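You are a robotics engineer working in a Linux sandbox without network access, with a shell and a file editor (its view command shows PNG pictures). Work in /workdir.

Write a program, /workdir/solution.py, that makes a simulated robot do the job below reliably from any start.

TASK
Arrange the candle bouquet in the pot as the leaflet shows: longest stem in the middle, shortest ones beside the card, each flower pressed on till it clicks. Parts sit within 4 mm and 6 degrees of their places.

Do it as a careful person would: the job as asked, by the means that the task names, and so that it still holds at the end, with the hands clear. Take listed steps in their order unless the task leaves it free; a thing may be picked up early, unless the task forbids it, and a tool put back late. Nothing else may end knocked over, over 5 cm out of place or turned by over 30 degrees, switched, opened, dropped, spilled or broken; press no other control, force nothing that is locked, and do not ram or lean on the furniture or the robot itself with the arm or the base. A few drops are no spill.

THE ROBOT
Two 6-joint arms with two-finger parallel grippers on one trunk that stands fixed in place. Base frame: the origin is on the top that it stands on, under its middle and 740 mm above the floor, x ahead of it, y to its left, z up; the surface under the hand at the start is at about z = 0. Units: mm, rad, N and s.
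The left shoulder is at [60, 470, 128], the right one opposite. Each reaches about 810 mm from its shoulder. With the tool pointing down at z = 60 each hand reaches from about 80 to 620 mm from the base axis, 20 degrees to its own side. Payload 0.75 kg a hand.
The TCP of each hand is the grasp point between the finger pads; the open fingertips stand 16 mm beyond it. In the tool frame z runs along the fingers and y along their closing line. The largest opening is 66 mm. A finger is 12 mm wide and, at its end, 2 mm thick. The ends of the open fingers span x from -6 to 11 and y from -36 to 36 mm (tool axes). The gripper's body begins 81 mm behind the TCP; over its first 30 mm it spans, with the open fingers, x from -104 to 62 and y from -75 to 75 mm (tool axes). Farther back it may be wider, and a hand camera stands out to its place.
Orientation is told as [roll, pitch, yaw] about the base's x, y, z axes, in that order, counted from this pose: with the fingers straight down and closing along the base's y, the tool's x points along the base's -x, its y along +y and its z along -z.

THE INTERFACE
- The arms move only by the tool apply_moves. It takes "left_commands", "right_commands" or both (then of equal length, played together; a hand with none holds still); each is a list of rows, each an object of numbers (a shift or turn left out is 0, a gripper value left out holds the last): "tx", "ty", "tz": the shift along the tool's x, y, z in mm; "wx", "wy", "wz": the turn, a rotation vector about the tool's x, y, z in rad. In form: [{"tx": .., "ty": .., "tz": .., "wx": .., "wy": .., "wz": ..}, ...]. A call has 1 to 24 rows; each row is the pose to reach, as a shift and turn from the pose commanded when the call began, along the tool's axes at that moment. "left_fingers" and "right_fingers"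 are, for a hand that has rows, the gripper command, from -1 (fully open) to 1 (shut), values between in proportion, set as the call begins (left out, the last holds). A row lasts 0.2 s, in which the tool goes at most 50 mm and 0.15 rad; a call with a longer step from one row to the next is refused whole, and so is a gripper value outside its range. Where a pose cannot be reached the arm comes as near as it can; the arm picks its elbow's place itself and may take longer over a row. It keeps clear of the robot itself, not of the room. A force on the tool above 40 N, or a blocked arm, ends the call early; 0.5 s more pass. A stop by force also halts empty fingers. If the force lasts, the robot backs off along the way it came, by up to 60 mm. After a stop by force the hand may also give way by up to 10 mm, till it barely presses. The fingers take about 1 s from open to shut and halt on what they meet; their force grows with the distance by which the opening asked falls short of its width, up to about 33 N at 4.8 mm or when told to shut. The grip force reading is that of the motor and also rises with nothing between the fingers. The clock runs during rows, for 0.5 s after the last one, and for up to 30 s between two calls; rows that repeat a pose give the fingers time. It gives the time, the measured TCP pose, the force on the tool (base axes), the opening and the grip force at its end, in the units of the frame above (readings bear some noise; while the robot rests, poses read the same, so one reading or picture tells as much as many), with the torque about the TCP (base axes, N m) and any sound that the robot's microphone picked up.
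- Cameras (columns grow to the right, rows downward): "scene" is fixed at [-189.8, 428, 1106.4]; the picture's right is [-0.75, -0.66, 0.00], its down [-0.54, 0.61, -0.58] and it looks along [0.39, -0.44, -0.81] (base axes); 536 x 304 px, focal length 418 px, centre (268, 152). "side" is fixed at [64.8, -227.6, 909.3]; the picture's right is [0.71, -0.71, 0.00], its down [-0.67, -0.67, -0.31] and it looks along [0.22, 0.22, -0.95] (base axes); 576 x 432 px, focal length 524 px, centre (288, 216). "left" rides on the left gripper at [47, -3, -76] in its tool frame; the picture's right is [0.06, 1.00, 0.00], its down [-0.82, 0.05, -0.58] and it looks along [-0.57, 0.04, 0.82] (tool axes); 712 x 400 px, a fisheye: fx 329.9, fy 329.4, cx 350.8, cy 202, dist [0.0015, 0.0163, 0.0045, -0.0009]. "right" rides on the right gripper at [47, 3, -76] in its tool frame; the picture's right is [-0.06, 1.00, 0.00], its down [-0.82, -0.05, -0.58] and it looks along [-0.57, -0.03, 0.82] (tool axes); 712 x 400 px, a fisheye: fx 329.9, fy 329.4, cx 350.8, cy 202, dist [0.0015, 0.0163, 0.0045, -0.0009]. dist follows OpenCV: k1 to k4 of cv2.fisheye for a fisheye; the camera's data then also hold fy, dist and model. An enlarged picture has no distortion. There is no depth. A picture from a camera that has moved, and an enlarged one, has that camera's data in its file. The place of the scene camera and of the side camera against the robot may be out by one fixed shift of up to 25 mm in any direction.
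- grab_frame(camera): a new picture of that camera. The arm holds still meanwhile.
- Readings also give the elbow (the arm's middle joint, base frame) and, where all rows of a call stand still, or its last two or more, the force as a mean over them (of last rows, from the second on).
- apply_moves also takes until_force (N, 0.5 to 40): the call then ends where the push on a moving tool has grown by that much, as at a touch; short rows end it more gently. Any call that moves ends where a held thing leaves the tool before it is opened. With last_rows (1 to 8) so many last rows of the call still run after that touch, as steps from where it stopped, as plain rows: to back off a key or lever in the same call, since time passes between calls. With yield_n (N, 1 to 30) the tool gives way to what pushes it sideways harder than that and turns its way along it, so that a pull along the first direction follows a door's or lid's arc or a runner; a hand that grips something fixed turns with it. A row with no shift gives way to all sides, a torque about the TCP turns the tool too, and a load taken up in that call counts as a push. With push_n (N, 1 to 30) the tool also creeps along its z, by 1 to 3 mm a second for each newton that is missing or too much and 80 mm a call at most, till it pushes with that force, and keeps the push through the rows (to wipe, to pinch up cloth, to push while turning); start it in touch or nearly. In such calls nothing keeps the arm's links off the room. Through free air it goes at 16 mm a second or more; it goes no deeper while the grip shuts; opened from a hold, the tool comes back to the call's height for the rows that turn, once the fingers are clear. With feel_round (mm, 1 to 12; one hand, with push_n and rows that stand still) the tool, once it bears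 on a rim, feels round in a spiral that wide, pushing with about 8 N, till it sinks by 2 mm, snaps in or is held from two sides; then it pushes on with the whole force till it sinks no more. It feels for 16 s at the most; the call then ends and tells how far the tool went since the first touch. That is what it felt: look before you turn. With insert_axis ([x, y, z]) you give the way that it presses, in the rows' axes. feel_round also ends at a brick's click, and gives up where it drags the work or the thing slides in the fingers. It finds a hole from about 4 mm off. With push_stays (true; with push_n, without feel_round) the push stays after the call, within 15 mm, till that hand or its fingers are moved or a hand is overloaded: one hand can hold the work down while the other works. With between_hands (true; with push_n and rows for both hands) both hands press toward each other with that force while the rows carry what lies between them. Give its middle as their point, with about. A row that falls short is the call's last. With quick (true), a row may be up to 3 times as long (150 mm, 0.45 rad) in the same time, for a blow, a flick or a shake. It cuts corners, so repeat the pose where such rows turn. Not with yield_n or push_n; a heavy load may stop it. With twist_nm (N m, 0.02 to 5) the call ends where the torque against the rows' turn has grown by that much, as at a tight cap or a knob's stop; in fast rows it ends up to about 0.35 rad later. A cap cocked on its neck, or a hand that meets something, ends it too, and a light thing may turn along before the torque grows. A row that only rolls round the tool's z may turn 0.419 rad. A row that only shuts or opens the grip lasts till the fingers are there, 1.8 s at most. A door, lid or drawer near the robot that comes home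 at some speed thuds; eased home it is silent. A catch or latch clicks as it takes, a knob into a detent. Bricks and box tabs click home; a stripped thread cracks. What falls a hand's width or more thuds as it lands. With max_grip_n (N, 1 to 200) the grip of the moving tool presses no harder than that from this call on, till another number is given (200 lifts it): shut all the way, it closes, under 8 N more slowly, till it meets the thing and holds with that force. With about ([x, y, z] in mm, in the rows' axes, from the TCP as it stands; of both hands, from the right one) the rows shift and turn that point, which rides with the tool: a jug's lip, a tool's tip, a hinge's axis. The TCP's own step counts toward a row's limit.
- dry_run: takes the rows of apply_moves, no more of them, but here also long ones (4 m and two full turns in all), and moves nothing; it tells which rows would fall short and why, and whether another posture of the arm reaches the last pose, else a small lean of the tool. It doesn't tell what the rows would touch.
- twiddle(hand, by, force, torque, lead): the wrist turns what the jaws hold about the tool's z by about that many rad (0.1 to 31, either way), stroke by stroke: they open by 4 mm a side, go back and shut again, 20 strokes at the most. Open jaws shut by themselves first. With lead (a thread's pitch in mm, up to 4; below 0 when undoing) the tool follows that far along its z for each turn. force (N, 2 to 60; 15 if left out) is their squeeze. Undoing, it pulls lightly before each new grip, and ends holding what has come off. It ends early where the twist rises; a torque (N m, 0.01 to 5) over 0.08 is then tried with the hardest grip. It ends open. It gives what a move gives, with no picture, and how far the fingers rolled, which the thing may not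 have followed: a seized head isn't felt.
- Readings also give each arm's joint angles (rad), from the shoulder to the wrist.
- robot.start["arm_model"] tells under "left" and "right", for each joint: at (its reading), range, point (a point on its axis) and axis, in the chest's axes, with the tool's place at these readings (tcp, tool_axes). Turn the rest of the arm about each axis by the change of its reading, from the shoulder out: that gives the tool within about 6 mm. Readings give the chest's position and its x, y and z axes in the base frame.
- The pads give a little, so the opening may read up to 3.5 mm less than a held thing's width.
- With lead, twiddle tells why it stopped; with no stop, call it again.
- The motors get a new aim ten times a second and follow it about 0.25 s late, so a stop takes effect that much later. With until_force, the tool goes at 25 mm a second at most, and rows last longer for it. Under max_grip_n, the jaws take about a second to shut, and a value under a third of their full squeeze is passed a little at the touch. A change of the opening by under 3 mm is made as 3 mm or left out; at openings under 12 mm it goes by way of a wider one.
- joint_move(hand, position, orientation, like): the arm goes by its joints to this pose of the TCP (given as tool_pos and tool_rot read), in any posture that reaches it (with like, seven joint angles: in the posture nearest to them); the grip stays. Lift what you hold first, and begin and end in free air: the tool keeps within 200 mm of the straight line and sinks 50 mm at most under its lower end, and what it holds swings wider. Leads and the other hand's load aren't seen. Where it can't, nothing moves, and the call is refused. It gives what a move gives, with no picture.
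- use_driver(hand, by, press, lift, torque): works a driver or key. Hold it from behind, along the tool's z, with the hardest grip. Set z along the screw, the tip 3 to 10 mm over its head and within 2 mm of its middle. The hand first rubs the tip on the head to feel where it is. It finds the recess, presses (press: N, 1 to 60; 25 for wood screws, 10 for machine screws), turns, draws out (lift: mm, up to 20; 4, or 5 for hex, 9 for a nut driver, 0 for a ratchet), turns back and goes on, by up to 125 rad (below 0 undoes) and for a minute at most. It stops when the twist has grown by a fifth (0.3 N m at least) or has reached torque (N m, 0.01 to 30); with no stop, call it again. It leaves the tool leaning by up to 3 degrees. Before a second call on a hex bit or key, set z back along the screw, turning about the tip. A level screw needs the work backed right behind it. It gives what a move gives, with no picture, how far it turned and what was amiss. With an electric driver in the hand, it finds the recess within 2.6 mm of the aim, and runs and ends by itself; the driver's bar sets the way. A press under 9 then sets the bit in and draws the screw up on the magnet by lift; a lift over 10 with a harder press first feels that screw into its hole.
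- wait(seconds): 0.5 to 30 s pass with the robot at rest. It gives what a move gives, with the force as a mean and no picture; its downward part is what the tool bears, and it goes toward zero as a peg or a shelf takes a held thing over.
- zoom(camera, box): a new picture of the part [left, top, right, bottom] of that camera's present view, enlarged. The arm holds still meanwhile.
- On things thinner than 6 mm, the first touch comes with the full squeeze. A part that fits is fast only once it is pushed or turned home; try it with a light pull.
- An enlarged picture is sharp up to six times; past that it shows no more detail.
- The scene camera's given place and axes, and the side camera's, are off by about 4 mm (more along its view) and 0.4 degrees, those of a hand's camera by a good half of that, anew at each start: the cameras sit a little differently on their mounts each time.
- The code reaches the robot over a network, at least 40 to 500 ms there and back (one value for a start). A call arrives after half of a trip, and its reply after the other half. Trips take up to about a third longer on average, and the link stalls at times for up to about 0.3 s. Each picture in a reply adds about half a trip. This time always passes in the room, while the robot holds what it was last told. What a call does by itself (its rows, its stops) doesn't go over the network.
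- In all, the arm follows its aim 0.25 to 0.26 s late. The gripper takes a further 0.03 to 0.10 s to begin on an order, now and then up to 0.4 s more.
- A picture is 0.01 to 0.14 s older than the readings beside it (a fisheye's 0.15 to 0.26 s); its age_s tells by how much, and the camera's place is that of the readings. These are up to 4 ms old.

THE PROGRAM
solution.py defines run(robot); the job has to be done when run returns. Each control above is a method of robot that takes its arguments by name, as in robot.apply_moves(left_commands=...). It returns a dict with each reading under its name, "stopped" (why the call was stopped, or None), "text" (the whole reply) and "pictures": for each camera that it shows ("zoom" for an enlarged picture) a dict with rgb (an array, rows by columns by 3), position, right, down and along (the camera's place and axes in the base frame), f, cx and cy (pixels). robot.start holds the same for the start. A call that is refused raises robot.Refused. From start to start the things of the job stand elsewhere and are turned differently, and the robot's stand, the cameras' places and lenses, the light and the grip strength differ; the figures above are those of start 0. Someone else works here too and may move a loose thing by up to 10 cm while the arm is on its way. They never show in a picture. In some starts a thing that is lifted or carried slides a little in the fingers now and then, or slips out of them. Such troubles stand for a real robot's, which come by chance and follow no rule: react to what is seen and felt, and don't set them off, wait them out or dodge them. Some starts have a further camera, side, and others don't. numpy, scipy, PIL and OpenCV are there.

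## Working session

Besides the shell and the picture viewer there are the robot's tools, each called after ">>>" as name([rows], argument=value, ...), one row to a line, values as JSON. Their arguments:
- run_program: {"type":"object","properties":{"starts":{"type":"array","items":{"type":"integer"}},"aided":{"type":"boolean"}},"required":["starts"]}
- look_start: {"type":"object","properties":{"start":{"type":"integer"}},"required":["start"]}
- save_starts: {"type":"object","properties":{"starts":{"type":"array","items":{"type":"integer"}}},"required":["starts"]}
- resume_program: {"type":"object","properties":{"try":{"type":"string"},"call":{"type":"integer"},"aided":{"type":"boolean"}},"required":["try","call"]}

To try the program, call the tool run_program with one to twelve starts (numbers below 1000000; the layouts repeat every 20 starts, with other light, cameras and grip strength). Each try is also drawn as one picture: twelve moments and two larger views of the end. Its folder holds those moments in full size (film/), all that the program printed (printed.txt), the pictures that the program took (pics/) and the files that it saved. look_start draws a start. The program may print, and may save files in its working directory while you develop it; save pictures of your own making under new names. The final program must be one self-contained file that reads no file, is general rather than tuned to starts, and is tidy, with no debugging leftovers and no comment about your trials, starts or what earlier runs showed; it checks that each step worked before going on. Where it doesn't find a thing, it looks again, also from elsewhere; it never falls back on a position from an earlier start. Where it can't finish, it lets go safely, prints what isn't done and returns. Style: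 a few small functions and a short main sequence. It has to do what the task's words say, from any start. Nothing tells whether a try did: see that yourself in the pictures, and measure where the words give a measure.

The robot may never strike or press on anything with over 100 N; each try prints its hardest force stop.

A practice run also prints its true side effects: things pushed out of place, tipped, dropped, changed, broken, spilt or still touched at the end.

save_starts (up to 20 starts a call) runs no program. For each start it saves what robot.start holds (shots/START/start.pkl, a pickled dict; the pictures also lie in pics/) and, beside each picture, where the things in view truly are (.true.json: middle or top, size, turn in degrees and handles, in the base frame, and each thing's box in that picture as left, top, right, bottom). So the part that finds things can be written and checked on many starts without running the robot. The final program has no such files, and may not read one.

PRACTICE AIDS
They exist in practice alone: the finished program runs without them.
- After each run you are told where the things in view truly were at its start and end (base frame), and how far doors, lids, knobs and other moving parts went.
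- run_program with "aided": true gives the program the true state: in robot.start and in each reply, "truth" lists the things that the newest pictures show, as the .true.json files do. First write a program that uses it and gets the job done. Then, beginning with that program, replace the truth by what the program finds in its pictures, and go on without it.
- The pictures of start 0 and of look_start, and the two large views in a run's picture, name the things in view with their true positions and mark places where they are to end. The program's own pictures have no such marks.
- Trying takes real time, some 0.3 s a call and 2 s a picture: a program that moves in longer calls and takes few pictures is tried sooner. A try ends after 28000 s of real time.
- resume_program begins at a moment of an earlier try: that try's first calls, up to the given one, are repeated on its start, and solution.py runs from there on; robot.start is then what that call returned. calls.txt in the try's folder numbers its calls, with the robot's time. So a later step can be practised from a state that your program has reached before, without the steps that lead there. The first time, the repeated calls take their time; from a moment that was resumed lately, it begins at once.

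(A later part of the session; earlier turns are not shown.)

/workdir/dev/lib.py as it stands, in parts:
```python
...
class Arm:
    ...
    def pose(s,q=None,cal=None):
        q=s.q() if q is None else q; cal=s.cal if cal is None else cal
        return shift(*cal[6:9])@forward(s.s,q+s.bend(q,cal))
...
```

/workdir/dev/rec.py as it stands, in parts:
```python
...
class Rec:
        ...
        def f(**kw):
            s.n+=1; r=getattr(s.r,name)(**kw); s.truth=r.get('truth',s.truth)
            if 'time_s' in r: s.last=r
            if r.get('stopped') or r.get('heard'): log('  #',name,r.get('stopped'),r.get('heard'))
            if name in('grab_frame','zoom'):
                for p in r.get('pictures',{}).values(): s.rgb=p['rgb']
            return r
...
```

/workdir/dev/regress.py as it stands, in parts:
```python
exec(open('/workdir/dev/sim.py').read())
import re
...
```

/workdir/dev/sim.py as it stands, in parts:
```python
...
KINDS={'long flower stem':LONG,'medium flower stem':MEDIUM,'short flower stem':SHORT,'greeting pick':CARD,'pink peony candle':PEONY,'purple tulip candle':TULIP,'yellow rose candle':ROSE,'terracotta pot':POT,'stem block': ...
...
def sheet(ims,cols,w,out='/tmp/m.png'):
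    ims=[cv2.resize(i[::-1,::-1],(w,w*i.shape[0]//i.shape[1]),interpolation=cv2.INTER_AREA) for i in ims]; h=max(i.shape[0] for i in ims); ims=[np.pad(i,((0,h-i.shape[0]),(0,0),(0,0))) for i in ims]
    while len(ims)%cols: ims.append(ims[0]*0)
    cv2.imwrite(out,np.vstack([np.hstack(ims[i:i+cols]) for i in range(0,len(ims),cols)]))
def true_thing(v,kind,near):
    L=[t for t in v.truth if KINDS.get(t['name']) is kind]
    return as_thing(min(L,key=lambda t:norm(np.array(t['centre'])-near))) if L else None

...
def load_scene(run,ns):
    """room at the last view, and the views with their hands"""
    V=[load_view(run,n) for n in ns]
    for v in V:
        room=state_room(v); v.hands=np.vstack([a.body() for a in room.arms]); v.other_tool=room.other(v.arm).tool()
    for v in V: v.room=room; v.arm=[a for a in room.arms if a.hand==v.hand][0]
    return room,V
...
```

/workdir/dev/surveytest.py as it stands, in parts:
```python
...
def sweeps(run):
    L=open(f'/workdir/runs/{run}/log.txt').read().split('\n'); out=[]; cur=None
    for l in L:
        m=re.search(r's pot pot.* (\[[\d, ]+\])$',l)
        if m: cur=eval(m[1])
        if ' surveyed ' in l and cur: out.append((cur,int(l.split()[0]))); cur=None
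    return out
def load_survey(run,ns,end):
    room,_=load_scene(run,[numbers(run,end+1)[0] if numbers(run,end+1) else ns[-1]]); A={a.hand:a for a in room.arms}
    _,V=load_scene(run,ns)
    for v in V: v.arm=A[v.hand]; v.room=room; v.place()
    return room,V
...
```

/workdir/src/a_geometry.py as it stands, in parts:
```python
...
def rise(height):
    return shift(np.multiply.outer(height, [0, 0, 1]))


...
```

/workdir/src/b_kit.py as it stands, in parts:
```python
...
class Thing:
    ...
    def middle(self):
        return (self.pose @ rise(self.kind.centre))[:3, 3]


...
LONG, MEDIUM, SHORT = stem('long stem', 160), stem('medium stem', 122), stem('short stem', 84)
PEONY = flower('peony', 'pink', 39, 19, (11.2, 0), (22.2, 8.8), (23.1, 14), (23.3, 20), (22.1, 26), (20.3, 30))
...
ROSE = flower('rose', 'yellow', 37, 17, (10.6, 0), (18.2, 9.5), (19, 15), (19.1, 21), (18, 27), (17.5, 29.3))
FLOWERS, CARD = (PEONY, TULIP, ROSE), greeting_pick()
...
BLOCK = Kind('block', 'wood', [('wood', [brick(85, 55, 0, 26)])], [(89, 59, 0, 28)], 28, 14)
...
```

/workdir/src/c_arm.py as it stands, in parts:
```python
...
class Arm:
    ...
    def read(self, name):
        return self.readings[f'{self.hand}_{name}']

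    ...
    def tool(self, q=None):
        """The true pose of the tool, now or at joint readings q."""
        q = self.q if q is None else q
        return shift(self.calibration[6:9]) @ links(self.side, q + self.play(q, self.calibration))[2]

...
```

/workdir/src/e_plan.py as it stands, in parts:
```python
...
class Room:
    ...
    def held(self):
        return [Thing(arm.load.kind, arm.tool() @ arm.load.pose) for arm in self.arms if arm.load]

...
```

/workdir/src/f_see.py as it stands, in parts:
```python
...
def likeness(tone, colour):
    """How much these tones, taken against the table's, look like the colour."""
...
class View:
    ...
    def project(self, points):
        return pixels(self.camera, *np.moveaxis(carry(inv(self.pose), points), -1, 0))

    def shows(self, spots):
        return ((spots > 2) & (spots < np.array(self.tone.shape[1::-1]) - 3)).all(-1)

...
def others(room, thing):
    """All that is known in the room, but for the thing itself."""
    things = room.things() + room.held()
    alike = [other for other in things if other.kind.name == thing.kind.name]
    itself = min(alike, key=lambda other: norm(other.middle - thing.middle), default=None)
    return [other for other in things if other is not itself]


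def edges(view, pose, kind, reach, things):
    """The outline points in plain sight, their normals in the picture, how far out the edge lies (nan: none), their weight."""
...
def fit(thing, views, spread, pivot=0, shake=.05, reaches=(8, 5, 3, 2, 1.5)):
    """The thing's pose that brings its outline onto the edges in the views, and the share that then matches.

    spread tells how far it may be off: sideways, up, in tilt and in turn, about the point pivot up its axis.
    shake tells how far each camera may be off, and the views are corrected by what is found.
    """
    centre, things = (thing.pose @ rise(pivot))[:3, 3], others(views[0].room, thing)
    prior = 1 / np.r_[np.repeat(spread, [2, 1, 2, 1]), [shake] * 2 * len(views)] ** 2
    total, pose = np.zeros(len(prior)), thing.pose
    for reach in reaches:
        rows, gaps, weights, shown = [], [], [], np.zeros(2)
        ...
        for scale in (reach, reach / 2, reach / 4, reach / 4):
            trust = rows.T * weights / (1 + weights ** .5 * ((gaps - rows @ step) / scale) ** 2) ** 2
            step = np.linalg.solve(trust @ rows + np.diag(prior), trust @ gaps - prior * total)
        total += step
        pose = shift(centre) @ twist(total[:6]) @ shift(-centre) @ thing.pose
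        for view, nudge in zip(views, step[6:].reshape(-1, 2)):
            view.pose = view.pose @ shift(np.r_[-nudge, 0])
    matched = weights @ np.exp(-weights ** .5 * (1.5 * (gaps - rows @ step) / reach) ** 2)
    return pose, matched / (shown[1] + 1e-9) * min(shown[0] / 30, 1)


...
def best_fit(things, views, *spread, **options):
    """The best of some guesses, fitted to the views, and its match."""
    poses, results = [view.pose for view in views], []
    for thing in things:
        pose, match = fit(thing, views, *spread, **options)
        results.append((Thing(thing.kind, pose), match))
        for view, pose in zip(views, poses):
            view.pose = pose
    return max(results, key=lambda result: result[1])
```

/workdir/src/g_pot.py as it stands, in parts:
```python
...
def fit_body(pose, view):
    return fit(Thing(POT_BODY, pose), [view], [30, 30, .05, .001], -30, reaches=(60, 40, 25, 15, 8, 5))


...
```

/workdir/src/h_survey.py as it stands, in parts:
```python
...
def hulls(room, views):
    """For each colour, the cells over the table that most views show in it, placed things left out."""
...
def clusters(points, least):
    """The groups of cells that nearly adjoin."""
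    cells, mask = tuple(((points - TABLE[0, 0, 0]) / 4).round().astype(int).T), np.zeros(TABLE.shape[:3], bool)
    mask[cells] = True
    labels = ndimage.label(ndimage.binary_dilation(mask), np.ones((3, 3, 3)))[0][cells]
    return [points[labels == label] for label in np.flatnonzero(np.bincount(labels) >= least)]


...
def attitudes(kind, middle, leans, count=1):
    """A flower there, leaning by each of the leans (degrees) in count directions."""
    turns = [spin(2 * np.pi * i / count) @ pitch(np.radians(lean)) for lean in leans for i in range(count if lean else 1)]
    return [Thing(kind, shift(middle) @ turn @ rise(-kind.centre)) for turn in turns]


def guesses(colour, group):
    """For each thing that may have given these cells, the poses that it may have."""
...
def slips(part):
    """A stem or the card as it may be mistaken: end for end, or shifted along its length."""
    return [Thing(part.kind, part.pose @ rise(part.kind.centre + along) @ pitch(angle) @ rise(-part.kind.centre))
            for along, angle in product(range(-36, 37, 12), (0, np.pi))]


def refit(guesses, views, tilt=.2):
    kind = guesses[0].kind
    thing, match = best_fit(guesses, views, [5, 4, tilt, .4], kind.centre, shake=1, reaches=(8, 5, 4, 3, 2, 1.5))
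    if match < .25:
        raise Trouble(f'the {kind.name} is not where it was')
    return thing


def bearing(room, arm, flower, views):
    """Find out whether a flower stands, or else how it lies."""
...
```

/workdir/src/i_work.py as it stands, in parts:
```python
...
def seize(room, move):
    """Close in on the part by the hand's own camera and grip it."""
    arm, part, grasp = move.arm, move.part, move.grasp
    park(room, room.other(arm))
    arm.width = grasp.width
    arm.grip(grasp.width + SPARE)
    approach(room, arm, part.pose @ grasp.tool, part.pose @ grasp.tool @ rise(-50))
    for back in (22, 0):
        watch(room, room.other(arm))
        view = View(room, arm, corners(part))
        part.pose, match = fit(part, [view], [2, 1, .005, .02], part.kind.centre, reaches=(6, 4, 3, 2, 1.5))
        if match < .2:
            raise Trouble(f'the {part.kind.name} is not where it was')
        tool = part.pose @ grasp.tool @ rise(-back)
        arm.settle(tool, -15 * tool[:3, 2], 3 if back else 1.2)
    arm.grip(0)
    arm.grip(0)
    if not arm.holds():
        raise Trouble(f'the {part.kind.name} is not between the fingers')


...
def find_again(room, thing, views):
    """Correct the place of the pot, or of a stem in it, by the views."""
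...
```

View /tmp/m.png

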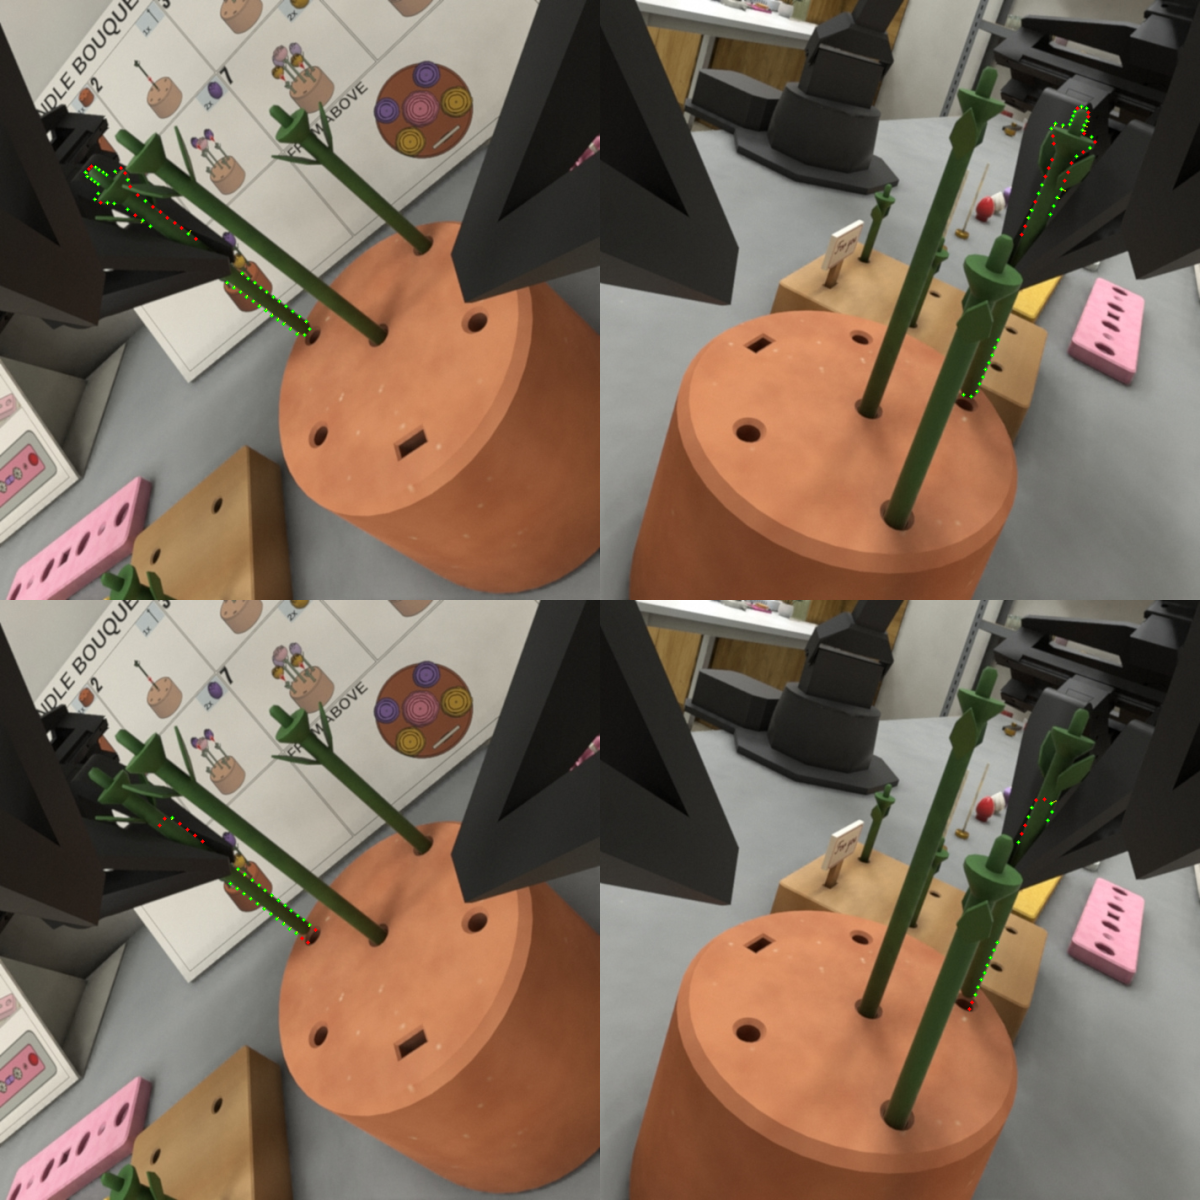

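```bash
cd /workdir && cat > /tmp/ax3.py <<'E'
exec(open('/workdir/dev/sim.py').read())
def c(t): return (t.pose@rise(t.kind.length/2))[:3,3], round(np.degrees(np.arccos(t.pose[2,2])))
def cnt(f,V,room): return sum(edges(v,f.pose,f.kind,1.5,others(room,f))[:,6].sum() for v in V)
for run,ns in ('024_start41',[338,342]),('024_start41',[435,438]),('024_start41',[195,199]),('024_start56',[197,201]),('024_start56',[245,249]),('024_start49',[322,326]),('022_start22',[323,327]),('022_start22',[313,317]):
    room,V=load_scene(run,ns); arm=[a for a in room.arms if a.load][0]; find_again(room,room.pot,V)
    for view in V: view.pose = arm.tool() @ inv(view.other_tool) @ view.pose
    load=room.held()[0]; g=inv(arm.load.pose)[2,3]; R=[best_fit([s],V,[6,6,.2,.1],g,reaches=(16,8,5,3,2,1.5)) for s in slips(load)]
    print(run,ns,[t['centre'][2] for t in V[1].truth if KINDS.get(t['name']) is load.kind],' '.join('%.0f%s:%.2f/%.0f'%(c(f)[0][2],'f'*(c(f)[1]>90),m,m*cnt(f,V,room)) for f,m in R))
for run,ns,kind in ('024_start41',[305,310],LONG),('024_start49',[452,458],MEDIUM),('024_start49',[372,378],MEDIUM),('024_start52',[525,530],MEDIUM),('024_start54',[498,503],SHORT):
    room,V=load_scene(run,ns); p=min([p for p in room.loose if p.kind is kind],key=lambda p:norm(V[0].project(p.middle[None])[0]-np.array(V[0].tone.shape[1::-1])/2)); tr=true_thing(V[0],kind,p.middle).middle
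    R=[best_fit([s],V,[5,4,.2,.4],p.kind.centre,shake=1,reaches=(8,5,4,3,2,1.5)) for s in slips(p)]
    print(run,ns,' '.join('%.0f%s:%.2f/%.0f'%(norm(f.middle-tr),'f'*int(f.pose[:3,2]@p.pose[:3,2]<0),m,m*cnt(f,V,room)) for f,m in R))
E
python /tmp/ax3.py
```

```text
024_start41 [338, 342] [155.0] 154:0.68/82 153f:0.51/60 154:0.67/80 154f:0.50/59 180:0.45/57 175f:0.39/48 189:0.43/57 180f:0.38/49 198:0.39/53 199f:0.29/38 209:0.36/49 206f:0.22/30 224:0.26/38 218f:0.17/24
024_start41 [435, 438] [160.0] 159:0.68/87 158f:0.52/66 159:0.70/87 158f:0.51/65 159:0.70/88 169f:0.44/57 174:0.48/64 184f:0.42/57 195:0.48/65 192f:0.36/50 207:0.47/63 207f:0.32/43 218:0.41/56 220f:0.25/34
024_start41 [195, 199] [152.0] 152:0.54/42 155f:0.02/2 161:0.04/5 167f:0.03/3 184:0.39/34 183f:0.14/13 191:0.02/3 194f:0.13/12 205:0.34/27 203f:0.02/2 214:0.02/3 215f:0.03/4 227:0.02/2 226f:0.08/9
024_start56 [197, 201] [152.0] 150:0.42/48 152f:0.34/39 152:0.40/44 166f:0.27/31 179:0.33/40 182f:0.20/24 190:0.30/37 191f:0.18/23 201:0.19/23 201f:0.10/12 214:0.14/18 214f:0.08/10 226:0.12/15 220f:0.07/8
024_start56 [245, 249] [152.0] 150:0.46/47 150f:0.37/38 151:0.44/46 168f:0.32/35 176:0.36/41 176f:0.27/30 182:0.35/40 186f:0.26/29 195:0.31/36 196f:0.19/23 210:0.25/32 200f:0.16/20 221:0.19/23 223f:0.04/5
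024_start49 [322, 326] [161.0] 159:0.57/72 158f:0.46/53 160:0.58/72 160f:0.48/57 160:0.57/71 161f:0.47/55 161:0.58/70 178f:0.36/42 196:0.36/45 188f:0.30/36 207:0.30/38 199f:0.23/28 221:0.26/33 212f:0.19/24
022_start22 [323, 327] [106.0, 140.0] 103:0.49/26 103f:0.59/29 115:0.42/26 138f:0.29/25 139:0.47/40 139f:0.31/27 139:0.46/39 139f:0.30/25 140:0.44/36 139f:0.32/26 163:0.26/21 158f:0.15/14 172:0.22/19 176f:0.15/15
022_start22 [313, 317] [106.0, 164.0] 127:0.28/19 127f:0.31/21 139:0.23/18 139f:0.29/23 163:0.42/34 163f:0.33/26 164:0.57/50 164f:0.33/27 164:0.57/49 173f:0.19/14 186:0.34/21 185f:0.16/12 198:0.21/13 191f:0.13/10
024_start41 [305, 310] 3:0.91/178 3f:0.78/164 14:0.75/164 15f:0.66/138 28:0.69/157 28f:0.53/117 40:0.64/141 38f:0.43/93 51:0.58/120 52f:0.39/77 65:0.54/107 61f:0.35/66 78:0.47/86 72f:0.28/47
024_start49 [452, 458] 43:0.21/35 41f:0.47/82 30:0.29/51 31f:0.54/100 15:0.46/85 9f:0.54/112 4:0.70/144 7f:0.55/117 4:0.71/145 14f:0.48/99 18:0.71/132 17f:0.48/95 28:0.65/124 30f:0.42/72
024_start49 [372, 378] 38:0.21/34 37f:0.47/80 27:0.28/47 27f:0.53/95 5:0.68/129 8f:0.51/101 4:0.69/133 4f:0.54/110 3:0.67/130 15f:0.43/93 17:0.63/126 18f:0.44/91 30:0.65/116 33f:0.33/62
024_start52 [525, 530] 41:0.26/44 39f:0.54/92 28:0.38/65 26f:0.58/99 16:0.50/76 6f:0.60/105 5:0.79/135 5f:0.60/106 4:0.78/130 4f:0.58/104 20:0.53/104 19f:0.43/87 29:0.53/103 31f:0.36/69
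024_start54 [498, 503] 44:0.33/32 43f:0.75/55 31:0.36/41 31f:0.56/44 6:0.94/97 12f:0.30/39 6:0.94/96 6f:0.42/55 6:0.94/96 6f:0.44/57 13:0.38/37 15f:0.19/24 28:0.33/29 28f:0.10/10
```

```bash
cd /workdir && python - <<'E'
def sub(f,a,b):
    s=open(f).read(); assert s.count(a)==1,(f,a,s.count(a)); open(f,'w').write(s.replace(a,b))
f='src/f_see.py'
sub(f,'''    """The thing's pose that brings its outline onto the edges in the views, and the share that then matches.
''','''    """The thing's pose that brings its outline onto the edges in the views; the share and number of points that match.
''')
sub(f,"min(shown[0] / 30, 1)\n","min(shown[0] / 30, 1), matched\n")
sub(f,'''        pose, match = fit(thing, views, *spread, **options)
        results.append((Thing(thing.kind, pose), match))
''','''        pose, match, count = fit(thing, views, *spread, **options)
        results.append((Thing(thing.kind, pose), match, count))
''')
sub(f,"return max(results, key=lambda result: result[1])","return max(results, key=lambda result: result[1] * result[2])[:2]")
sub('src/g_pot.py',"reaches=(60, 40, 25, 15, 8, 5))","reaches=(60, 40, 25, 15, 8, 5))[:2]")
s=open('src/i_work.py').read().replace("pose, match = fit(","pose, match, _ = fit("); open('src/i_work.py','w').write(s)
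E
cat > /tmp/fl3.py <<'E'
exec(open('/workdir/dev/flowerset.py').read().split("if __name__")[0])
for ns in [1202,1207,1212],[1460,1465,1470],[1852,1857,1862]:
    room,V=load_scene('024_start49',ns); p=min([p for p in room.loose if p.kind is ROSE],key=lambda p:norm(V[0].project(p.middle[None])[0]-np.array(V[0].tone.shape[1::-1])/2))
    look=lambda *a:V[2]; f=bearing(room,None,refit(attitudes(ROSE,p.middle,(0,90),8),V[:2]),V[:2]); a=f.pose[:3,2]; print(np.degrees([np.arccos(a[2]),np.arctan2(a[1],a[0])]))
E
python /tmp/fl3.py; python /tmp/ax.py
(python dev/regress.py 022_start22 022_start24 022_start27 022_start35 022_start38 024_start49 020_start4 020_start18 > /tmp/r1.txt 2>&1 &) ; python dev/regress.py 023_start26 023_start28 023_start31 023_start33 023_start39 023_start55 024_start57; while pgrep -f regress.py >/dev/null; do sleep 3; done; cat /tmp/r1.txt
```

```text
[153.4  82.5]
[152.5 161.6]
[  56.9 -121.3]
(array([ 144.8, -230.5,   11.9]), np.float64(90.4))
(array([ 166. , -266.5,   10. ]), np.float64(82.0)) 0.30209922790527344
(array([ 165.2, -269.6,    5.9]), np.float64(87.3)) 0.5509119033813477
[ 163. -268.    6.]
(array([316.5, -21.5, 188.5]), np.float64(0.6)) (array([318.8, -21.2, 153.8]), np.float64(7.4)) [([319.0, -22.0, 155.0], 7)]
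(array([315.9, -23.2, 183.9]), np.float64(0.7)) (array([316.1, -23.6, 159.1]), np.float64(0.6)) [([317.0, -24.0, 160.0], 1)]
(array([308.5, -24.2, 190.7]), np.float64(1.1)) (array([321.8,   1.1, 152.1]), np.float64(18.1)) [([323.0, 1.0, 152.0], 18)]
(array([388. , -20.2, 189.1]), np.float64(0.7)) (array([397.4,  -7.7, 150. ]), np.float64(16.1)) [([395.0, -10.0, 152.0], 17)]
(array([386.5, -20.3, 187. ]), np.float64(0.3)) (array([396.4,  -8.3, 150.4]), np.float64(18.0)) [([395.0, -9.0, 152.0], 18)]
023_start26 Il:0.1/2 Hl:0.4 Hl:0.1 Im:0.1/0 Im:0.4/1 Hm:0.1 Hm:0.2 Is:0.9/1 Is:0.8/0 Hs:0.1 It:0.0/1 It:0.3/1 Ig:0.8/1
023_start28 Il:1.0/3 Im:0.2/1 Im:0.9/1 Hm:0.2 Is:0.1/2 Is:0.2/1 It:0.1/0 It:0.0/0 Ig:0.6/0
023_start31 Il:1.4/3 Im:0.1/0 Im:0.0/0 Is:0.9/0 Is:0.8/1 It:0.1/0 Ig:0.1/3
023_start33 Il:0.8/4 Im:0.1/0 Im:0.1/0 Is:1.4/1 Is:0.9/0 It:0.1/0 Ig:0.1/0
023_start39 Il:0.8/2 Im:0.8/0 Im:1.1/1 Hm:0.2 Hm:0.1 Is:0.9/0 Is:0.1/0 It:0.0/0 Ig:0.2/1
023_start55 Il:0.1/3 Hl:0.1 Hl:0.1 Im:1.0/1 Im:0.8/0 Hm:0.1 Hm:0.2 Is:1.0/0 Is:0.1/0 It:0.1/0 Ig:0.8/1
022_start22 Il:0.4/2 Hl:0.2 Hl:0.1 Im:0.1/0 Im:0.2/1 Hm:0.1 Hm:0.1 Is:0.1/0 Is:0.6/0 It:0.1/0 It:0.1/0 Ig:1.4/1 Hg:0.0
022_start24 Il:1.0/1 Hl:0.2 Im:0.1/3 Im:0.1/0 Hm:0.4 Is:0.1/2 Is:0.5/0 It:0.1/0 It:0.1/0 Ig:0.0/4 Ig:2.9/2
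022_start27 Il:0.8/3 Hl:0.2 Im:0.1/1 Im:0.1/0 Is:0.6/0 Is:0.7/0 It:0.1/0 Ig:0.1/3
022_start35 Il:0.7/3 Im:0.6/1 Hm:0.1 Hm:0.1 Im:0.6/0 Ig:0.8/0 Is:0.5/1 Is:0.7/0 It:0.2/1
022_start38 Il:0.8/3 Hl:0.3 Hl:0.7 Im:0.5/1 Hm:0.2 Hm:0.1 Im:0.8/0 Hm:0.1 Is:0.1/0 Is:0.0/0 Is:0.1/3 It:0.0/0 It:0.1/0 Ig:0.1/1 Ig:0.1/0 Hg:0.1
024_start49 Il:0.9/0 Hl:22.5 Hl:0.4 Hl:0.3 Im:0.1/0 Hm:0.1 Hm:0.1 Im:0.6/0 Is:0.6/0 Is:0.2/2 Hs:0.2 Is:1.1/1 Hs:0.2 It:0.1/0 It:0.0/0 Ir:2.2/77 Ir:2.4/95 Ir:0.8/32
020_start4 Il:1.0/0 Hl:0.2 Hl:0.1 Im:0.6/1 Hm:0.1 Hm:0.1 Im:0.2/2 Hm:0.1 Hm:0.0 Hm:0.0 Hm:0.1 Hm:0.1 Is:0.4/2 Is:0.1/0 It:0.1/0 It:0.1/1 Ig:0.4/2 Ig:0.5/1
020_start18 Il:0.0/3 Hl:0.0 Hl:0.1 Im:0.2/1 Hm:0.4 Hm:0.1 Im:0.6/1 Hm:0.5 Hm:0.1 Is:0.7/1 Is:0.1/0 Is:1.0/1 It:0.0/0 It:0.1/1 Ig:0.8/3 Ig:0.5/1Traceback (most recent call last):
  File "/workdir/dev/regress.py", line 17, in <module>
    found=refit(attitudes(kind,part.middle,(0,90),8),V[:2]); look=lambda *a:V[2]; f=bearing(room,None,found,V[:2])
                                                                                    ~~~~~~~^^^^^^^^^^^^^^^^^^^^^^^
  File "<string>", line 1176, in bearing
  File "<string>", line 1164, in refit
Trouble: the peony is not where it was
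```

```bash
cd /workdir && (python dev/surveytest.py 022_start22 022_start24 022_start27 022_start35 022_start38 024_start49 > /tmp/r2.txt 2>&1 &) ; python dev/surveytest.py 023_start26 023_start28 023_start33 023_start39 023_start55 024_start52 024_start56; while pgrep -f surveytest >/dev/null; do sleep 3; done; cat /tmp/r2.txt
```

```text
023_start26 5 12 b5/88 t4/92 t5/87 r3/83 r2/76 p7/74 m6/79 l7/72 s7/74 m7/65 s7/75 g7/55 
023_start28 5 12 b1/91 t2/96 r2/92 r2/91 t2/91 p4/74 l3/81 m4/81 s4/89 m4/73 s2/72 g1/64 
023_start33 5 12 b2/87 t3/93 r3/90 p4/75 r2/76 m4/88 t2/74 l4/79 m4/80 s4/86 s3/77 g2/60 
023_start33 678 12 b3/82 r3/87 r3/79 t4/73 g2/61 
023_start39 5 12 b4/86 r3/88 t2/88 r4/84 t5/80 p5/74 s5/77 s6/83 m5/76 l5/65 m6/68 g3/64 
023_start39 510 12 b4/85 r3/84 t9/83 r2/73 t2/75 p3/59 g2/66 
023_start55 5 12 b3/87 t5/82 r7/74 p7/79 t11/70 l6/80 s4/85 m6/86 r6/65 s4/82 m6/65 g5/52 
023_start55 981 12 b4/86 g5/60 
023_start55 1128 12 b3/84 
024_start52 127 12 b3/90 r4/97 t4/88 r4/86 t7/89 m3/78 s8/78 p4/66 m3/83 s4/80 g4/63 l8/56 
024_start52 361 12 b3/81 t4/78 r5/75 r5/66 t6/67 p99/48 s4/71 s3/72 m6/54 m6/59 g3/61 
024_start52 487 12 b2/79 t3/86 r4/80 m7/76 r4/71 p4/70 t5/59 s3/64 s5/56 g46/42 
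024_start52 536 12 b2/80 r6/83 r3/80 t7/79 t4/75 p4/75 s3/75 s4/71 g3/63 MISS medium stem
024_start52 623 12 b2/86 r6/96 t4/92 r4/85 t3/78 s4/89 s7/84 p4/64 m6/65 g3/67 
024_start56 5 12 b4/79 r5/82 p4/80 t3/80 t8/78 r4/75 l6/77 m5/83 m5/64 s4/77 s6/61 g4/53 
024_start56 159 12 b5/71 r5/97 t3/91 r5/87 t4/83 p3/62 m5/73 m5/74 s5/79 s5/68 g5/56 
024_start56 206 12 b5/74 r3/97 t2/98 r5/93 t8/85 p8/84 m7/77 s4/83 m4/71 s3/50 g39/68 
024_start56 259 12 b3/80 r4/89 t3/91 r6/88 t4/79 p7/62 m7/74 s6/78 m7/70 s5/70 g4/52 MISS long stem
024_start56 348 12 b3/87 r3/84 t3/84 r3/79 t9/78 m6/75 s5/77 m5/72 p8/59 s4/74 g4/64 MISS long stem
022_start22 5 12 b5/79 r3/86 t5/86 t3/76 r2/71 p6/62 m6/65 l6/59 m5/64 s5/69 s5/65 g5/53 
022_start24 5 12 b5/80 t9/85 r7/85 t5/80 r6/73 p4/71 l7/75 m7/75 m9/72 s6/79 s6/70 g6/56 
022_start24 328 11 b4/67 r5/84 r6/78 t9/77 t1/73 p4/72 s7/71 s6/57 g5/51 
022_start27 5 12 b5/79 t5/82 r5/79 t10/80 r6/75 p5/66 m6/71 l6/61 m6/65 s4/66 s5/70 g3/59 
022_start35 5 12 b1/84 r4/89 t3/78 r3/76 t9/75 l5/78 s5/84 m5/77 p2/61 m5/77 s3/74 g4/63 
022_start35 253 11 b2/87 t3/83 r3/67 t4/61 s5/73 s5/76 r4/58 m5/69 g5/64 p3/48 
022_start35 391 11 b2/80 t3/99 r5/92 r4/88 t8/85 s6/79 s6/81 p4/58 g6/60 
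022_start35 873 11 b1/88 t9/60 r6/51 r6/41 
022_start35 941 11 b1/85 t9/62 r6/52 r4/51 
022_start38 5 12 b6/78 r6/86 r6/77 t5/73 t10/66 l7/79 p7/63 m8/70 s6/72 m8/62 s5/62 g6/57 
024_start49 96 12 b4/89 r5/88 t2/89 t3/77 r4/72 s4/83 p3/52 m5/62 m8/51 g3/60 s10/59 l8/46 
024_start49 247 11 b4/74 t3/98 r5/98 t3/87 r6/84 p7/66 g2/59 s30/39 m8/48 s10/49 m8/30 
024_start49 564 12 b4/86 r3/75 t3/81 t3/74 p9/60 r4/57 s17/60 g3/61 s6/61 
024_start49 805 12 b4/88 p4/95 r4/74 t3/72 t5/72 r3/65 g4/62 
024_start49 1164 12 b4/80 r2/69 r2/69 g4/58 
```

```bash
cd /workdir && python - <<'E'
def sub(f,a,b):
    s=open(f).read(); assert s.count(a)==1,(f,a,s.count(a)); open(f,'w').write(s.replace(a,b))
f='src/f_see.py'
sub(f,'''    """The best of some guesses, fitted to the views, and its match."""''','''    """The best of some guesses, fitted to the views, and its match. A slim thing must not win by being hidden."""''')
sub(f,'''        results.append((Thing(thing.kind, pose), match, count))
''','''        results.append((match if thing.kind in FLOWERS else match * count, Thing(thing.kind, pose), match))
''')
sub(f,"return max(results, key=lambda result: result[1] * result[2])[:2]","return max(results, key=lambda result: result[0])[1:]")
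E
cat > /tmp/sv.py <<'E'
exec(open('/workdir/dev/surveytest.py').read().split("if __name__")[0])
def c(t): return (t.pose@rise(t.kind.length/2))[:3,3]
for run,first in ('024_start52',361),('024_start52',487),('024_start52',536),('024_start56',206),('024_start56',259),('024_start49',247):
    ns,end=[s for s in sweeps(run) if s[0][0]==first][0]; room,V=load_survey(run,ns,end); room.loose=[]; T=[]
    for v in V: T+=[t for t in v.truth or [] if t['name'] in KINDS and not any(o['name']==t['name'] and norm(np.subtract(o['centre'],t['centre']))<5 for o in T)]
    print(run,first,'pot',room.pot.pose[:2,3],'TRUE',[(KINDS[t['name']].name[:3],t['centre'],t['tilt']) for t in T if KINDS[t['name']] in(LONG,MEDIUM,SHORT,CARD,PEONY,BLOCK)])
    for colour,points in hulls(room,V).items():
        if colour in('leaf','white','pink'):
            for g in clusters(points,15):
                for things in guesses(colour,g):
                    t,m=best_fit(things,V,[5,4,.04,.1],things[0].kind.centre,shake=1,reaches=(12,8,6,5)); print('   ',colour,len(g),g.mean(0),np.ptp(g,axis=0),t.kind.name[:3],c(t),'%.1f'%t.pose[2,2],'m%.2f'%m)
E
python /tmp/sv.py
```

```text
024_start52 361 pot [364.2 132.5] TRUE [('lon', [368.0, 136.0, 125.0], 0), ('med', [433.0, 140.0, 6.0], 88), ('med', [339.0, 298.0, 67.0], 0), ('sho', [338.0, 242.0, 48.0], 0), ('sho', [279.0, 299.0, 48.0], 0), ('gre', [278.0, 243.0, 38.0], 0), ('peo', [311.0, -98.0, 20.0], 0), ('blo', [339.0, 270.0, 14.0], 0)]
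    leaf 122 [281.4 296.9  72.2] [12. 32. 48.] sho [281.  300.5  47. ] 1.0 m0.54
    leaf 147 [339.2 239.2  73.5] [16. 32. 52.] sho [339.4 238.7  45.5] 1.0 m0.57
    leaf 176 [341.  295.8  91.2] [12. 28. 96.] med [341.9 296.   61.6] 1.0 m0.52
    leaf 252 [433.  145.7  10.3] [ 32. 116.  28.] med [432.4 134.2   5.2] 0.0 m0.53
    pink 1163 [ 311.  -102.2   20.3] [48. 48. 48.] peo [ 310.  -100.4   16. ] -0.0 m0.55
    pink 349 [399.9 345.1  22.1] [48. 40. 76.] peo [399.1 356.3  25. ] 1.0 m0.58
    pink 764 [488.8 -34.9  45.9] [64. 56. 64.] peo [492.7 -42.3  46.6] 0.0 m0.54
    white 68 [ 284.8 -207.2   19.7] [16. 32. 32.] gre [ 270.  -221.2   20.6] -0.0 m0.03
    white 209 [278.3 242.8  62. ] [ 4. 52. 56.] gre [280.3 241.8  36.5] 1.0 m0.47
    white 45 [300.1 305.2  28.2] [12. 36. 28.] gre [318.5 313.2  24.8] 0.0 m0.26
    white 649 [ 312.3 -102.2   20.1] [36. 44. 48.] gre [324.8 -80.9  23.6] -0.0 m0.25
    white 49 [441.6  20.  170.5] [32. 36. 24.] gre [413.9  -0.7 173.4] 0.0 m0.09
    white 30 [ 460.1 -140.3   14.9] [16. 12. 24.] gre [ 475.7 -115.9   13.9] -0.0 m0.09
    white 33 [468.4 116.2 137. ] [24. 28. 40.] gre [463.7 109.7 121.1] 1.0 m0.07
024_start52 487 pot [364.7 133.1] TRUE [('lon', [368.0, 136.0, 125.0], 0), ('med', [433.0, 140.0, 6.0], 88), ('med', [394.0, 101.0, 106.0], 0), ('sho', [338.0, 241.0, 48.0], 0), ('sho', [279.0, 299.0, 48.0], 0), ('gre', [278.0, 243.0, 38.0], 0), ('peo', [311.0, -98.0, 20.0], 0), ('blo', [339.0, 269.0, 14.0], 0)]
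    leaf 95 [281.6 295.9  73.8] [12. 24. 44.] sho [280.8 296.2  44.6] 1.0 m0.39
    leaf 70 [341.1 237.7  74.6] [12. 24. 24.] sho [338.6 238.6  46.9] 1.0 m0.50
    leaf 470 [433.9 146.1  18.2] [ 28. 120.  56.] med [432.  135.2  10.8] -0.1 m0.74
    pink 1179 [ 311.  -101.4   20.7] [48. 52. 52.] peo [ 312.1 -100.5   16.5] 0.0 m0.72
    pink 369 [407.1 338.1  25.3] [48. 60. 76.] peo [405.  354.3  26.6] 1.0 m0.51
    pink 482 [486.3 -34.7  48.7] [40. 56. 56.] peo [498.1 -34.2  45.9] -0.0 m0.55
    white 59 [261.4 238.4  18.5] [ 8. 52. 28.] gre [257.8 230.6  -2. ] 1.0 m0.38
    white 648 [ 311.7 -101.6   19.5] [40. 44. 48.] gre [ 292.5 -114.2   16.7] 0.1 m0.22
    white 33 [348.8 299.8 173.5] [12. 68. 16.] gre [360.6 290.3 174. ] 0.0 m0.24
    white 98 [372.2 351.7 166.7] [60. 24. 32.] gre [376.4 335.5 150.5] 0.1 m0.20
    white 69 [393.3 222.6  35.7] [12. 24. 68.] gre [367.8 213.9  25. ] 0.0 m0.27
    white 196 [470.7 345.9 164.6] [36. 44. 48.] gre [484.4 345.8 146.3] 1.0 m0.15
    white 16 [537.5 -57.2  60. ] [ 8. 20. 24.] gre [546.6 -62.   53.8] -0.0 m0.09
024_start52 536 pot [364.  133.1] TRUE [('lon', [368.0, 136.0, 125.0], 0), ('med', [433.0, 140.0, 6.0], 88), ('med', [394.0, 101.0, 106.0], 0), ('sho', [338.0, 241.0, 48.0], 0), ('sho', [279.0, 299.0, 48.0], 0), ('gre', [278.0, 243.0, 38.0], 0), ('peo', [311.0, -98.0, 20.0], 0), ('blo', [339.0, 269.0, 14.0], 0)]
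    leaf 122 [281.1 296.2  72.8] [20. 28. 44.] sho [280.5 296.2  46. ] 1.0 m0.53
    leaf 61 [340.1 238.8  71.8] [ 8. 20. 44.] sho [338.5 238.2  46.3] 1.0 m0.61
    leaf 81 [422.9  90.8  10.2] [28. 44. 32.] sho [425.2 100.    4.3] 0.5 m0.23
    leaf 36 [435.8 176.4  14. ] [16. 28. 32.] sho [436.5 162.6   1.8] 0.6 m0.41
    pink 1262 [ 310.  -102.    22.9] [44. 48. 60.] peo [ 312.  -100.8   16.8] 0.0 m0.74
    pink 336 [398.7 344.3  22.9] [52. 52. 68.] peo [398.4 358.9  22.8] 1.0 m0.61
    pink 768 [490.4 -35.8  43.6] [60. 56. 76.] peo [493.7 -28.6  44.7] -0.0 m0.57
    white 16 [  10.8 -147.2  169.8] [28. 24. 24.] gre [  16.  -132.   179.1] -0.0 m0.16
    white 195 [279.6 238.7  58.8] [16. 44. 40.] gre [277.7 240.3  36.8] 1.0 m0.51
    white 73 [ 284.3 -208.2   17.4] [20. 16. 36.] gre [ 294.7 -186.    25.3] 0.0 m0.04
    white 677 [ 309.2 -103.2   21.5] [40. 44. 52.] gre [ 283.5 -100.    25.3] 0.0 m0.28
    white 24 [409.5 223.5 106. ] [16. 12. 32.] gre [407.9 227.1  77. ] 1.0 m0.12
    white 44 [445.5  95.3 166.3] [28. 24. 32.] gre [453.1  97.6 141.9] 1.0 m0.19
    white 83 [473.3 273.3  13.5] [40. 24. 28.] gre [473.7 268.9  -9.1] 1.0 m0.16
    white 39 [520.6 275.5  80.9] [28. 12. 32.] gre [509.4 271.9  58.8] 1.0 m0.13
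    white 25 [533.6 205.3 136.9] [16. 20. 20.] gre [558.7 187.6 139. ] -0.0 m0.05
024_start56 206 pot [382.3 -21.6] TRUE [('lon', [328.0, 397.0, 301.0], 46), ('med', [317.0, 128.0, 67.0], 0), ('med', [245.0, 168.0, 67.0], 0), ('sho', [259.0, 113.0, 48.0], 0), ('sho', [187.0, 153.0, 48.0], 0), ('gre', [200.0, 99.0, 38.0], 0), ('peo', [425.0, -172.0, 20.0], 0), ('blo', [252.0, 141.0, 14.0], 0)]
    leaf 88 [189.5 153.2  72.2] [12. 20. 48.] sho [188.9 153.9  49.6] 1.0 m0.42
    leaf 143 [247.9 168.  100.2] [16. 28. 84.] med [247.4 168.8  63.7] 1.0 m0.63
    leaf 110 [261.3 114.2  73.7] [12. 24. 52.] sho [260.7 115.7  45.1] 1.0 m0.64
    leaf 171 [319.9 129.5  99.4] [16. 32. 84.] med [320.7 130.6  61.1] 1.0 m0.65
    pink 1487 [ 425.6 -172.1   26.3] [64. 48. 76.] peo [ 429.3 -173.2   17.5] -0.0 m0.82
    pink 1487 [ 425.6 -172.1   26.3] [64. 48. 76.] peo [ 432.5 -173.5   12.7] -0.0 m0.80
    pink 906 [ 521.7 -207.8   50. ] [60. 56. 96.] peo [ 530.3 -202.7   48.2] 0.0 m0.69
    white 112 [184.2 108.7  18.1] [24. 68. 32.] gre [181.5 111.4   5.9] 1.0 m0.39
    white 19 [200.  249.5 175.3] [ 8. 32. 12.] gre [184.4 247.5 178.2] -0.0 m0.09
    white 34 [252.9 305.8 138.5] [ 8. 48. 24.] gre [249.5 307.6 117.9] 1.0 m0.07
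    white 40 [269.7  92.7  28.4] [12. 16. 32.] gre [288.6  96.3  13.1] -0.0 m0.29
    white 93 [297.1 350.  110.7] [20. 44. 44.] gre [293. 345.  87.] 1.0 m0.05
    white 58 [ 304.6 -140.9   20.4] [12. 12. 36.] gre [ 294.2 -155.8   25.3] 0.0 m0.08
    white 29 [306.5 198.8   7. ] [12. 24. 20.] gre [309.8 207.4 -22.1] 1.0 m0.21
    white 81 [307.7 340.9 166.9] [28. 60. 28.] gre [297.1 350.4 167.5] -0.0 m0.05
    white 95 [317.  116.7  18.6] [16. 48. 40.] gre [291.2 119.7  22.4] -0.1 m0.23
    white 16 [ 408.  -182.   105.5] [28. 12. 48.] gre [ 420.8 -195.7   98.6] -0.0 m0.19
    white 28 [ 531.3 -252.3  169.9] [24. 16. 24.] gre [ 537.7 -255.   148.5] 1.0 m0.24
024_start56 259 pot [383.3 -22.5] TRUE [('lon', [454.0, -25.0, 6.0], 88), ('med', [317.0, 128.0, 67.0], 0), ('med', [245.0, 168.0, 67.0], 0), ('sho', [259.0, 113.0, 48.0], 0), ('sho', [187.0, 153.0, 48.0], 0), ('gre', [200.0, 99.0, 38.0], 0), ('peo', [425.0, -172.0, 20.0], 0), ('blo', [252.0, 141.0, 14.0], 0)]
    leaf 104 [190.7 153.7  69.7] [12. 20. 52.] sho [189.3 152.3  43.8] 1.0 m0.54
    leaf 175 [248.8 168.7  96.5] [16. 24. 92.] med [250.2 169.1  62. ] 1.0 m0.63
    leaf 131 [262.  113.8  67. ] [12. 20. 64.] sho [262.3 113.   43.4] 1.0 m0.60
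    leaf 202 [321.5 128.6  96.8] [16. 24. 84.] med [321.7 128.5  62.4] 1.0 m0.57
    leaf 194 [434.5 -77.   14. ] [32. 44. 36.] sho [441.5 -64.5   6.8] 0.4 m0.43
    leaf 108 [474.8  22.7   7.7] [32. 52. 24.] sho [471.6   8.7   3.2] 0.0 m0.43
    pink 1223 [ 428.6 -172.1   21. ] [56. 48. 52.] peo [ 430.3 -171.9   17.6] -0.0 m0.65
    pink 738 [ 524.2 -208.9   50.3] [44. 60. 60.] peo [ 533.2 -202.3   45.3] -0.0 m0.68
    white 140 [204.1 104.   59.2] [16. 52. 36.] gre [203.7  97.5  36.6] 1.0 m0.39
    white 26 [218.9 -32.3  24.2] [12. 16. 24.] gre [216.6 -23.5   7.1] 1.0 m0.05
    white 75 [283.3 189.1 169. ] [28. 44. 32.] gre [288.3 185.9 144.8] 1.0 m0.23
    white 79 [286.4 242.8 156.8] [20. 28. 40.] gre [264.  241.6 145.2] 0.0 m0.13
    white 35 [299.  193.1  18.8] [16. 28. 28.] gre [308.7 205.6  22.5] 0.1 m0.19
    white 40 [ 307.7 -143.1   19.3] [16. 20. 28.] gre [ 324.  -130.9   28. ] 0.0 m0.06
    white 596 [ 428.6 -171.3   18.2] [48. 36. 48.] gre [ 439.8 -149.4   26.1] 0.0 m0.28
    white 63 [514.2 348.4 148.4] [56. 40. 32.] gre [526.9 328.8 142.3] 0.0 m0.08
    white 54 [497.9  94.1  16.4] [20. 24. 24.] gre [482.5  87.2  16.6] 0.0 m0.08
    white 98 [535.1 -84.6 175.4] [20. 64. 12.] gre [502.3 -89.8 177. ] -0.1 m0.09
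    white 67 [532.2  -4.2 174.7] [20. 64. 12.] gre [524.7 -11.8 154.1] 1.0 m0.07
024_start49 247 pot [394.1  36.6] TRUE [('lon', [324.0, 402.0, 306.0], 46), ('med', [425.0, 239.0, 67.0], 0), ('med', [354.0, 281.0, 67.0], 0), ('sho', [366.0, 226.0, 48.0], 0), ('sho', [295.0, 268.0, 48.0], 0), ('gre', [308.0, 213.0, 38.0], 0), ('peo', [417.0, -71.0, 20.0], 0), ('blo', [360.0, 254.0, 14.0], 0)]
    leaf 106 [299.2 270.2  72. ] [12. 32. 36.] sho [299.5 271.3  40. ] 1.0 m0.33
    leaf 104 [358.4 283.3 109.7] [12. 36. 40.] med [358.  282.8  60. ] 1.0 m0.39
    leaf 81 [369.9 228.3  75.6] [12. 32. 28.] sho [373.9 254.6  51.8] 0.6 m0.40
    leaf 125 [429.7 240.  100.7] [16. 32. 80.] med [428.7 239.5  60.2] 1.0 m0.25
    pink 219 [405.4 340.   17.1] [52. 56. 36.] peo [401.4 351.7  30.8] 1.0 m0.31
    pink 1545 [417.  -72.2  24.8] [64. 56. 68.] peo [420.9 -71.3  17.8] -0.0 m0.67
    pink 1545 [417.  -72.2  24.8] [64. 56. 68.] peo [422.  -71.   15.4] 0.0 m0.67
    pink 974 [519.8  -2.3  47.8] [68. 76. 92.] peo [531.6  -6.   44.8] 0.0 m0.62
    pink 974 [519.8  -2.3  47.8] [68. 76. 92.] peo [536.4  -1.5  36.4] 0.0 m0.66
    white 45 [ 76.8 292.4 170.2] [12. 28. 16.] gre [ 74.  293.8 151.7] 1.0 m0.11
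    white 67 [249.1 193.3 172.4] [12. 48. 16.] gre [250.6 190.6 150.9] 1.0 m0.09
    white 26 [ 262.5 -175.1   22.3] [16. 12. 20.] gre [ 264.7 -197.2   21.3] 0.0 m0.10
    white 89 [307.8 296.8  23.7] [44. 44. 48.] gre [319.2 326.4  14.4] 0.1 m0.29
    white 167 [310.4 218.6  60.2] [12. 56. 44.] gre [309.7 212.8  37. ] 1.0 m0.41
    white 42 [313.4 325.6 125.2] [12. 40. 12.] gre [308.4 322.   92.6] 1.0 m0.20
    white 78 [331.2 -70.2  22.2] [12. 20. 28.] gre [350.7 -68.1  26.9] 0.0 m0.08
    white 20 [332.2 273.2  78.6] [12. 28. 24.] gre [336.4 285.9  54.1] 1.0 m0.15
    white 39 [407.5 331.9  90.9] [16. 32. 20.] gre [434.2 330.7  87.9] -0.0 m0.07
    white 250 [483.9 350.5 164. ] [44. 40. 64.] gre [490.5 352.3 146.3] 1.0 m0.05
    white 34 [481.9 110.4 161.5] [16. 36. 36.] gre [476.2 114.7 133.5] 1.0 m0.12
    white 65 [516.5 -96.7 168.9] [52. 24. 32.] gre [510.3 -98.4 142.6] 1.0 m0.15
    white 24 [499.  302.8  15. ] [16. 28. 28.] gre [500.2 306.7  -6.7] 1.0 m0.07
```

```bash
cd /workdir && for r in runs/02[0234]_*; do echo $(basename $r) $(grep -oE "far [0-9]+" $r/log.txt | uniq | tr '\n' ' '); done; grep -E " parts " runs/024_start41/log.txt | head -3 | grep -oE "^ *[0-9]+|peony\[[^]]*\](\([^)]*\))?|greet\[[^]]*\](\([^)]*\))?"
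```

```text
020_start11 far 446
020_start15 far 517
020_start18 far 513
020_start4 far 467 far 468 far 469
022_start22 far 469
022_start24 far 467 far 469
022_start27 far 462
022_start35 far 518 far 524 far 525
022_start38 far 513
023_start26 far 466
023_start28 far 486
023_start31 far 446 far 451
023_start33 far 440 far 531
023_start39 far 484
023_start55 far 518 far 524
024_start41 far 502 far 578
024_start49 far 466 far 467 far 468 far 488
024_start52 far 440 far 446 far 447
024_start54 far 445 far 451 far 452
024_start56 far 462 far 470 far 471 far 472
024_start57 far 519 far 522
  81
peony[467.3 -58.4 16.6 y142 t89.3](464 -58 20 y18 t0)
greet[213.4 137.2 17.8 y1 t90.3](181 171 38 y-107 t0)
 190
peony[463.9 -56.3 17.3 y-4 t91.0](464 -58 20 y18 t0)
greet[566.5 -31.6 30.2 y-173 t87.4](182 171 38 y-106 t0)
 239
peony[467.9 -56.8 15.2 y-156 t90.5](464 -58 20 y18 t0)
greet[196.9 141.4 20.0 y157 t10.1](182 171 38 y-106 t0)
```

```bash
cd /workdir && cat > /tmp/sv2.py <<'E'
exec(open('/workdir/dev/surveytest.py').read().split("if __name__")[0])
ims=[]
for run,k,p in ('024_start41',0,(181,171,58)),('024_start52',2,(278,243,58)),('024_start56',2,(200,99,58)):
    ns,end=sweeps(run)[k]; room,V=load_survey(run,ns,end)
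    for v in V:
        u=v.project(np.array([p]))[0]; c=np.clip(u.round().astype(int),40,[672,360]); sl=np.s_[c[1]-40:c[1]+40,c[0]-40:c[0]+40]
        least = v.tone[..., 2] - norm(v.tone[..., :2], axis=-1); a=ndimage.white_tophat(least, 25) > .2; b=likeness(v.tone, 'white') > 1.3
        m=np.dstack([a,b,a&b]).astype(np.uint8)*255
        ims.append(np.vstack([m[sl],v.rgb[sl][...,::-1]]) if v.shows(u) else np.zeros((160,80,3),np.uint8))
sheet(ims,12,130)
E
python /tmp/sv2.py
```

```text
(no output)
```

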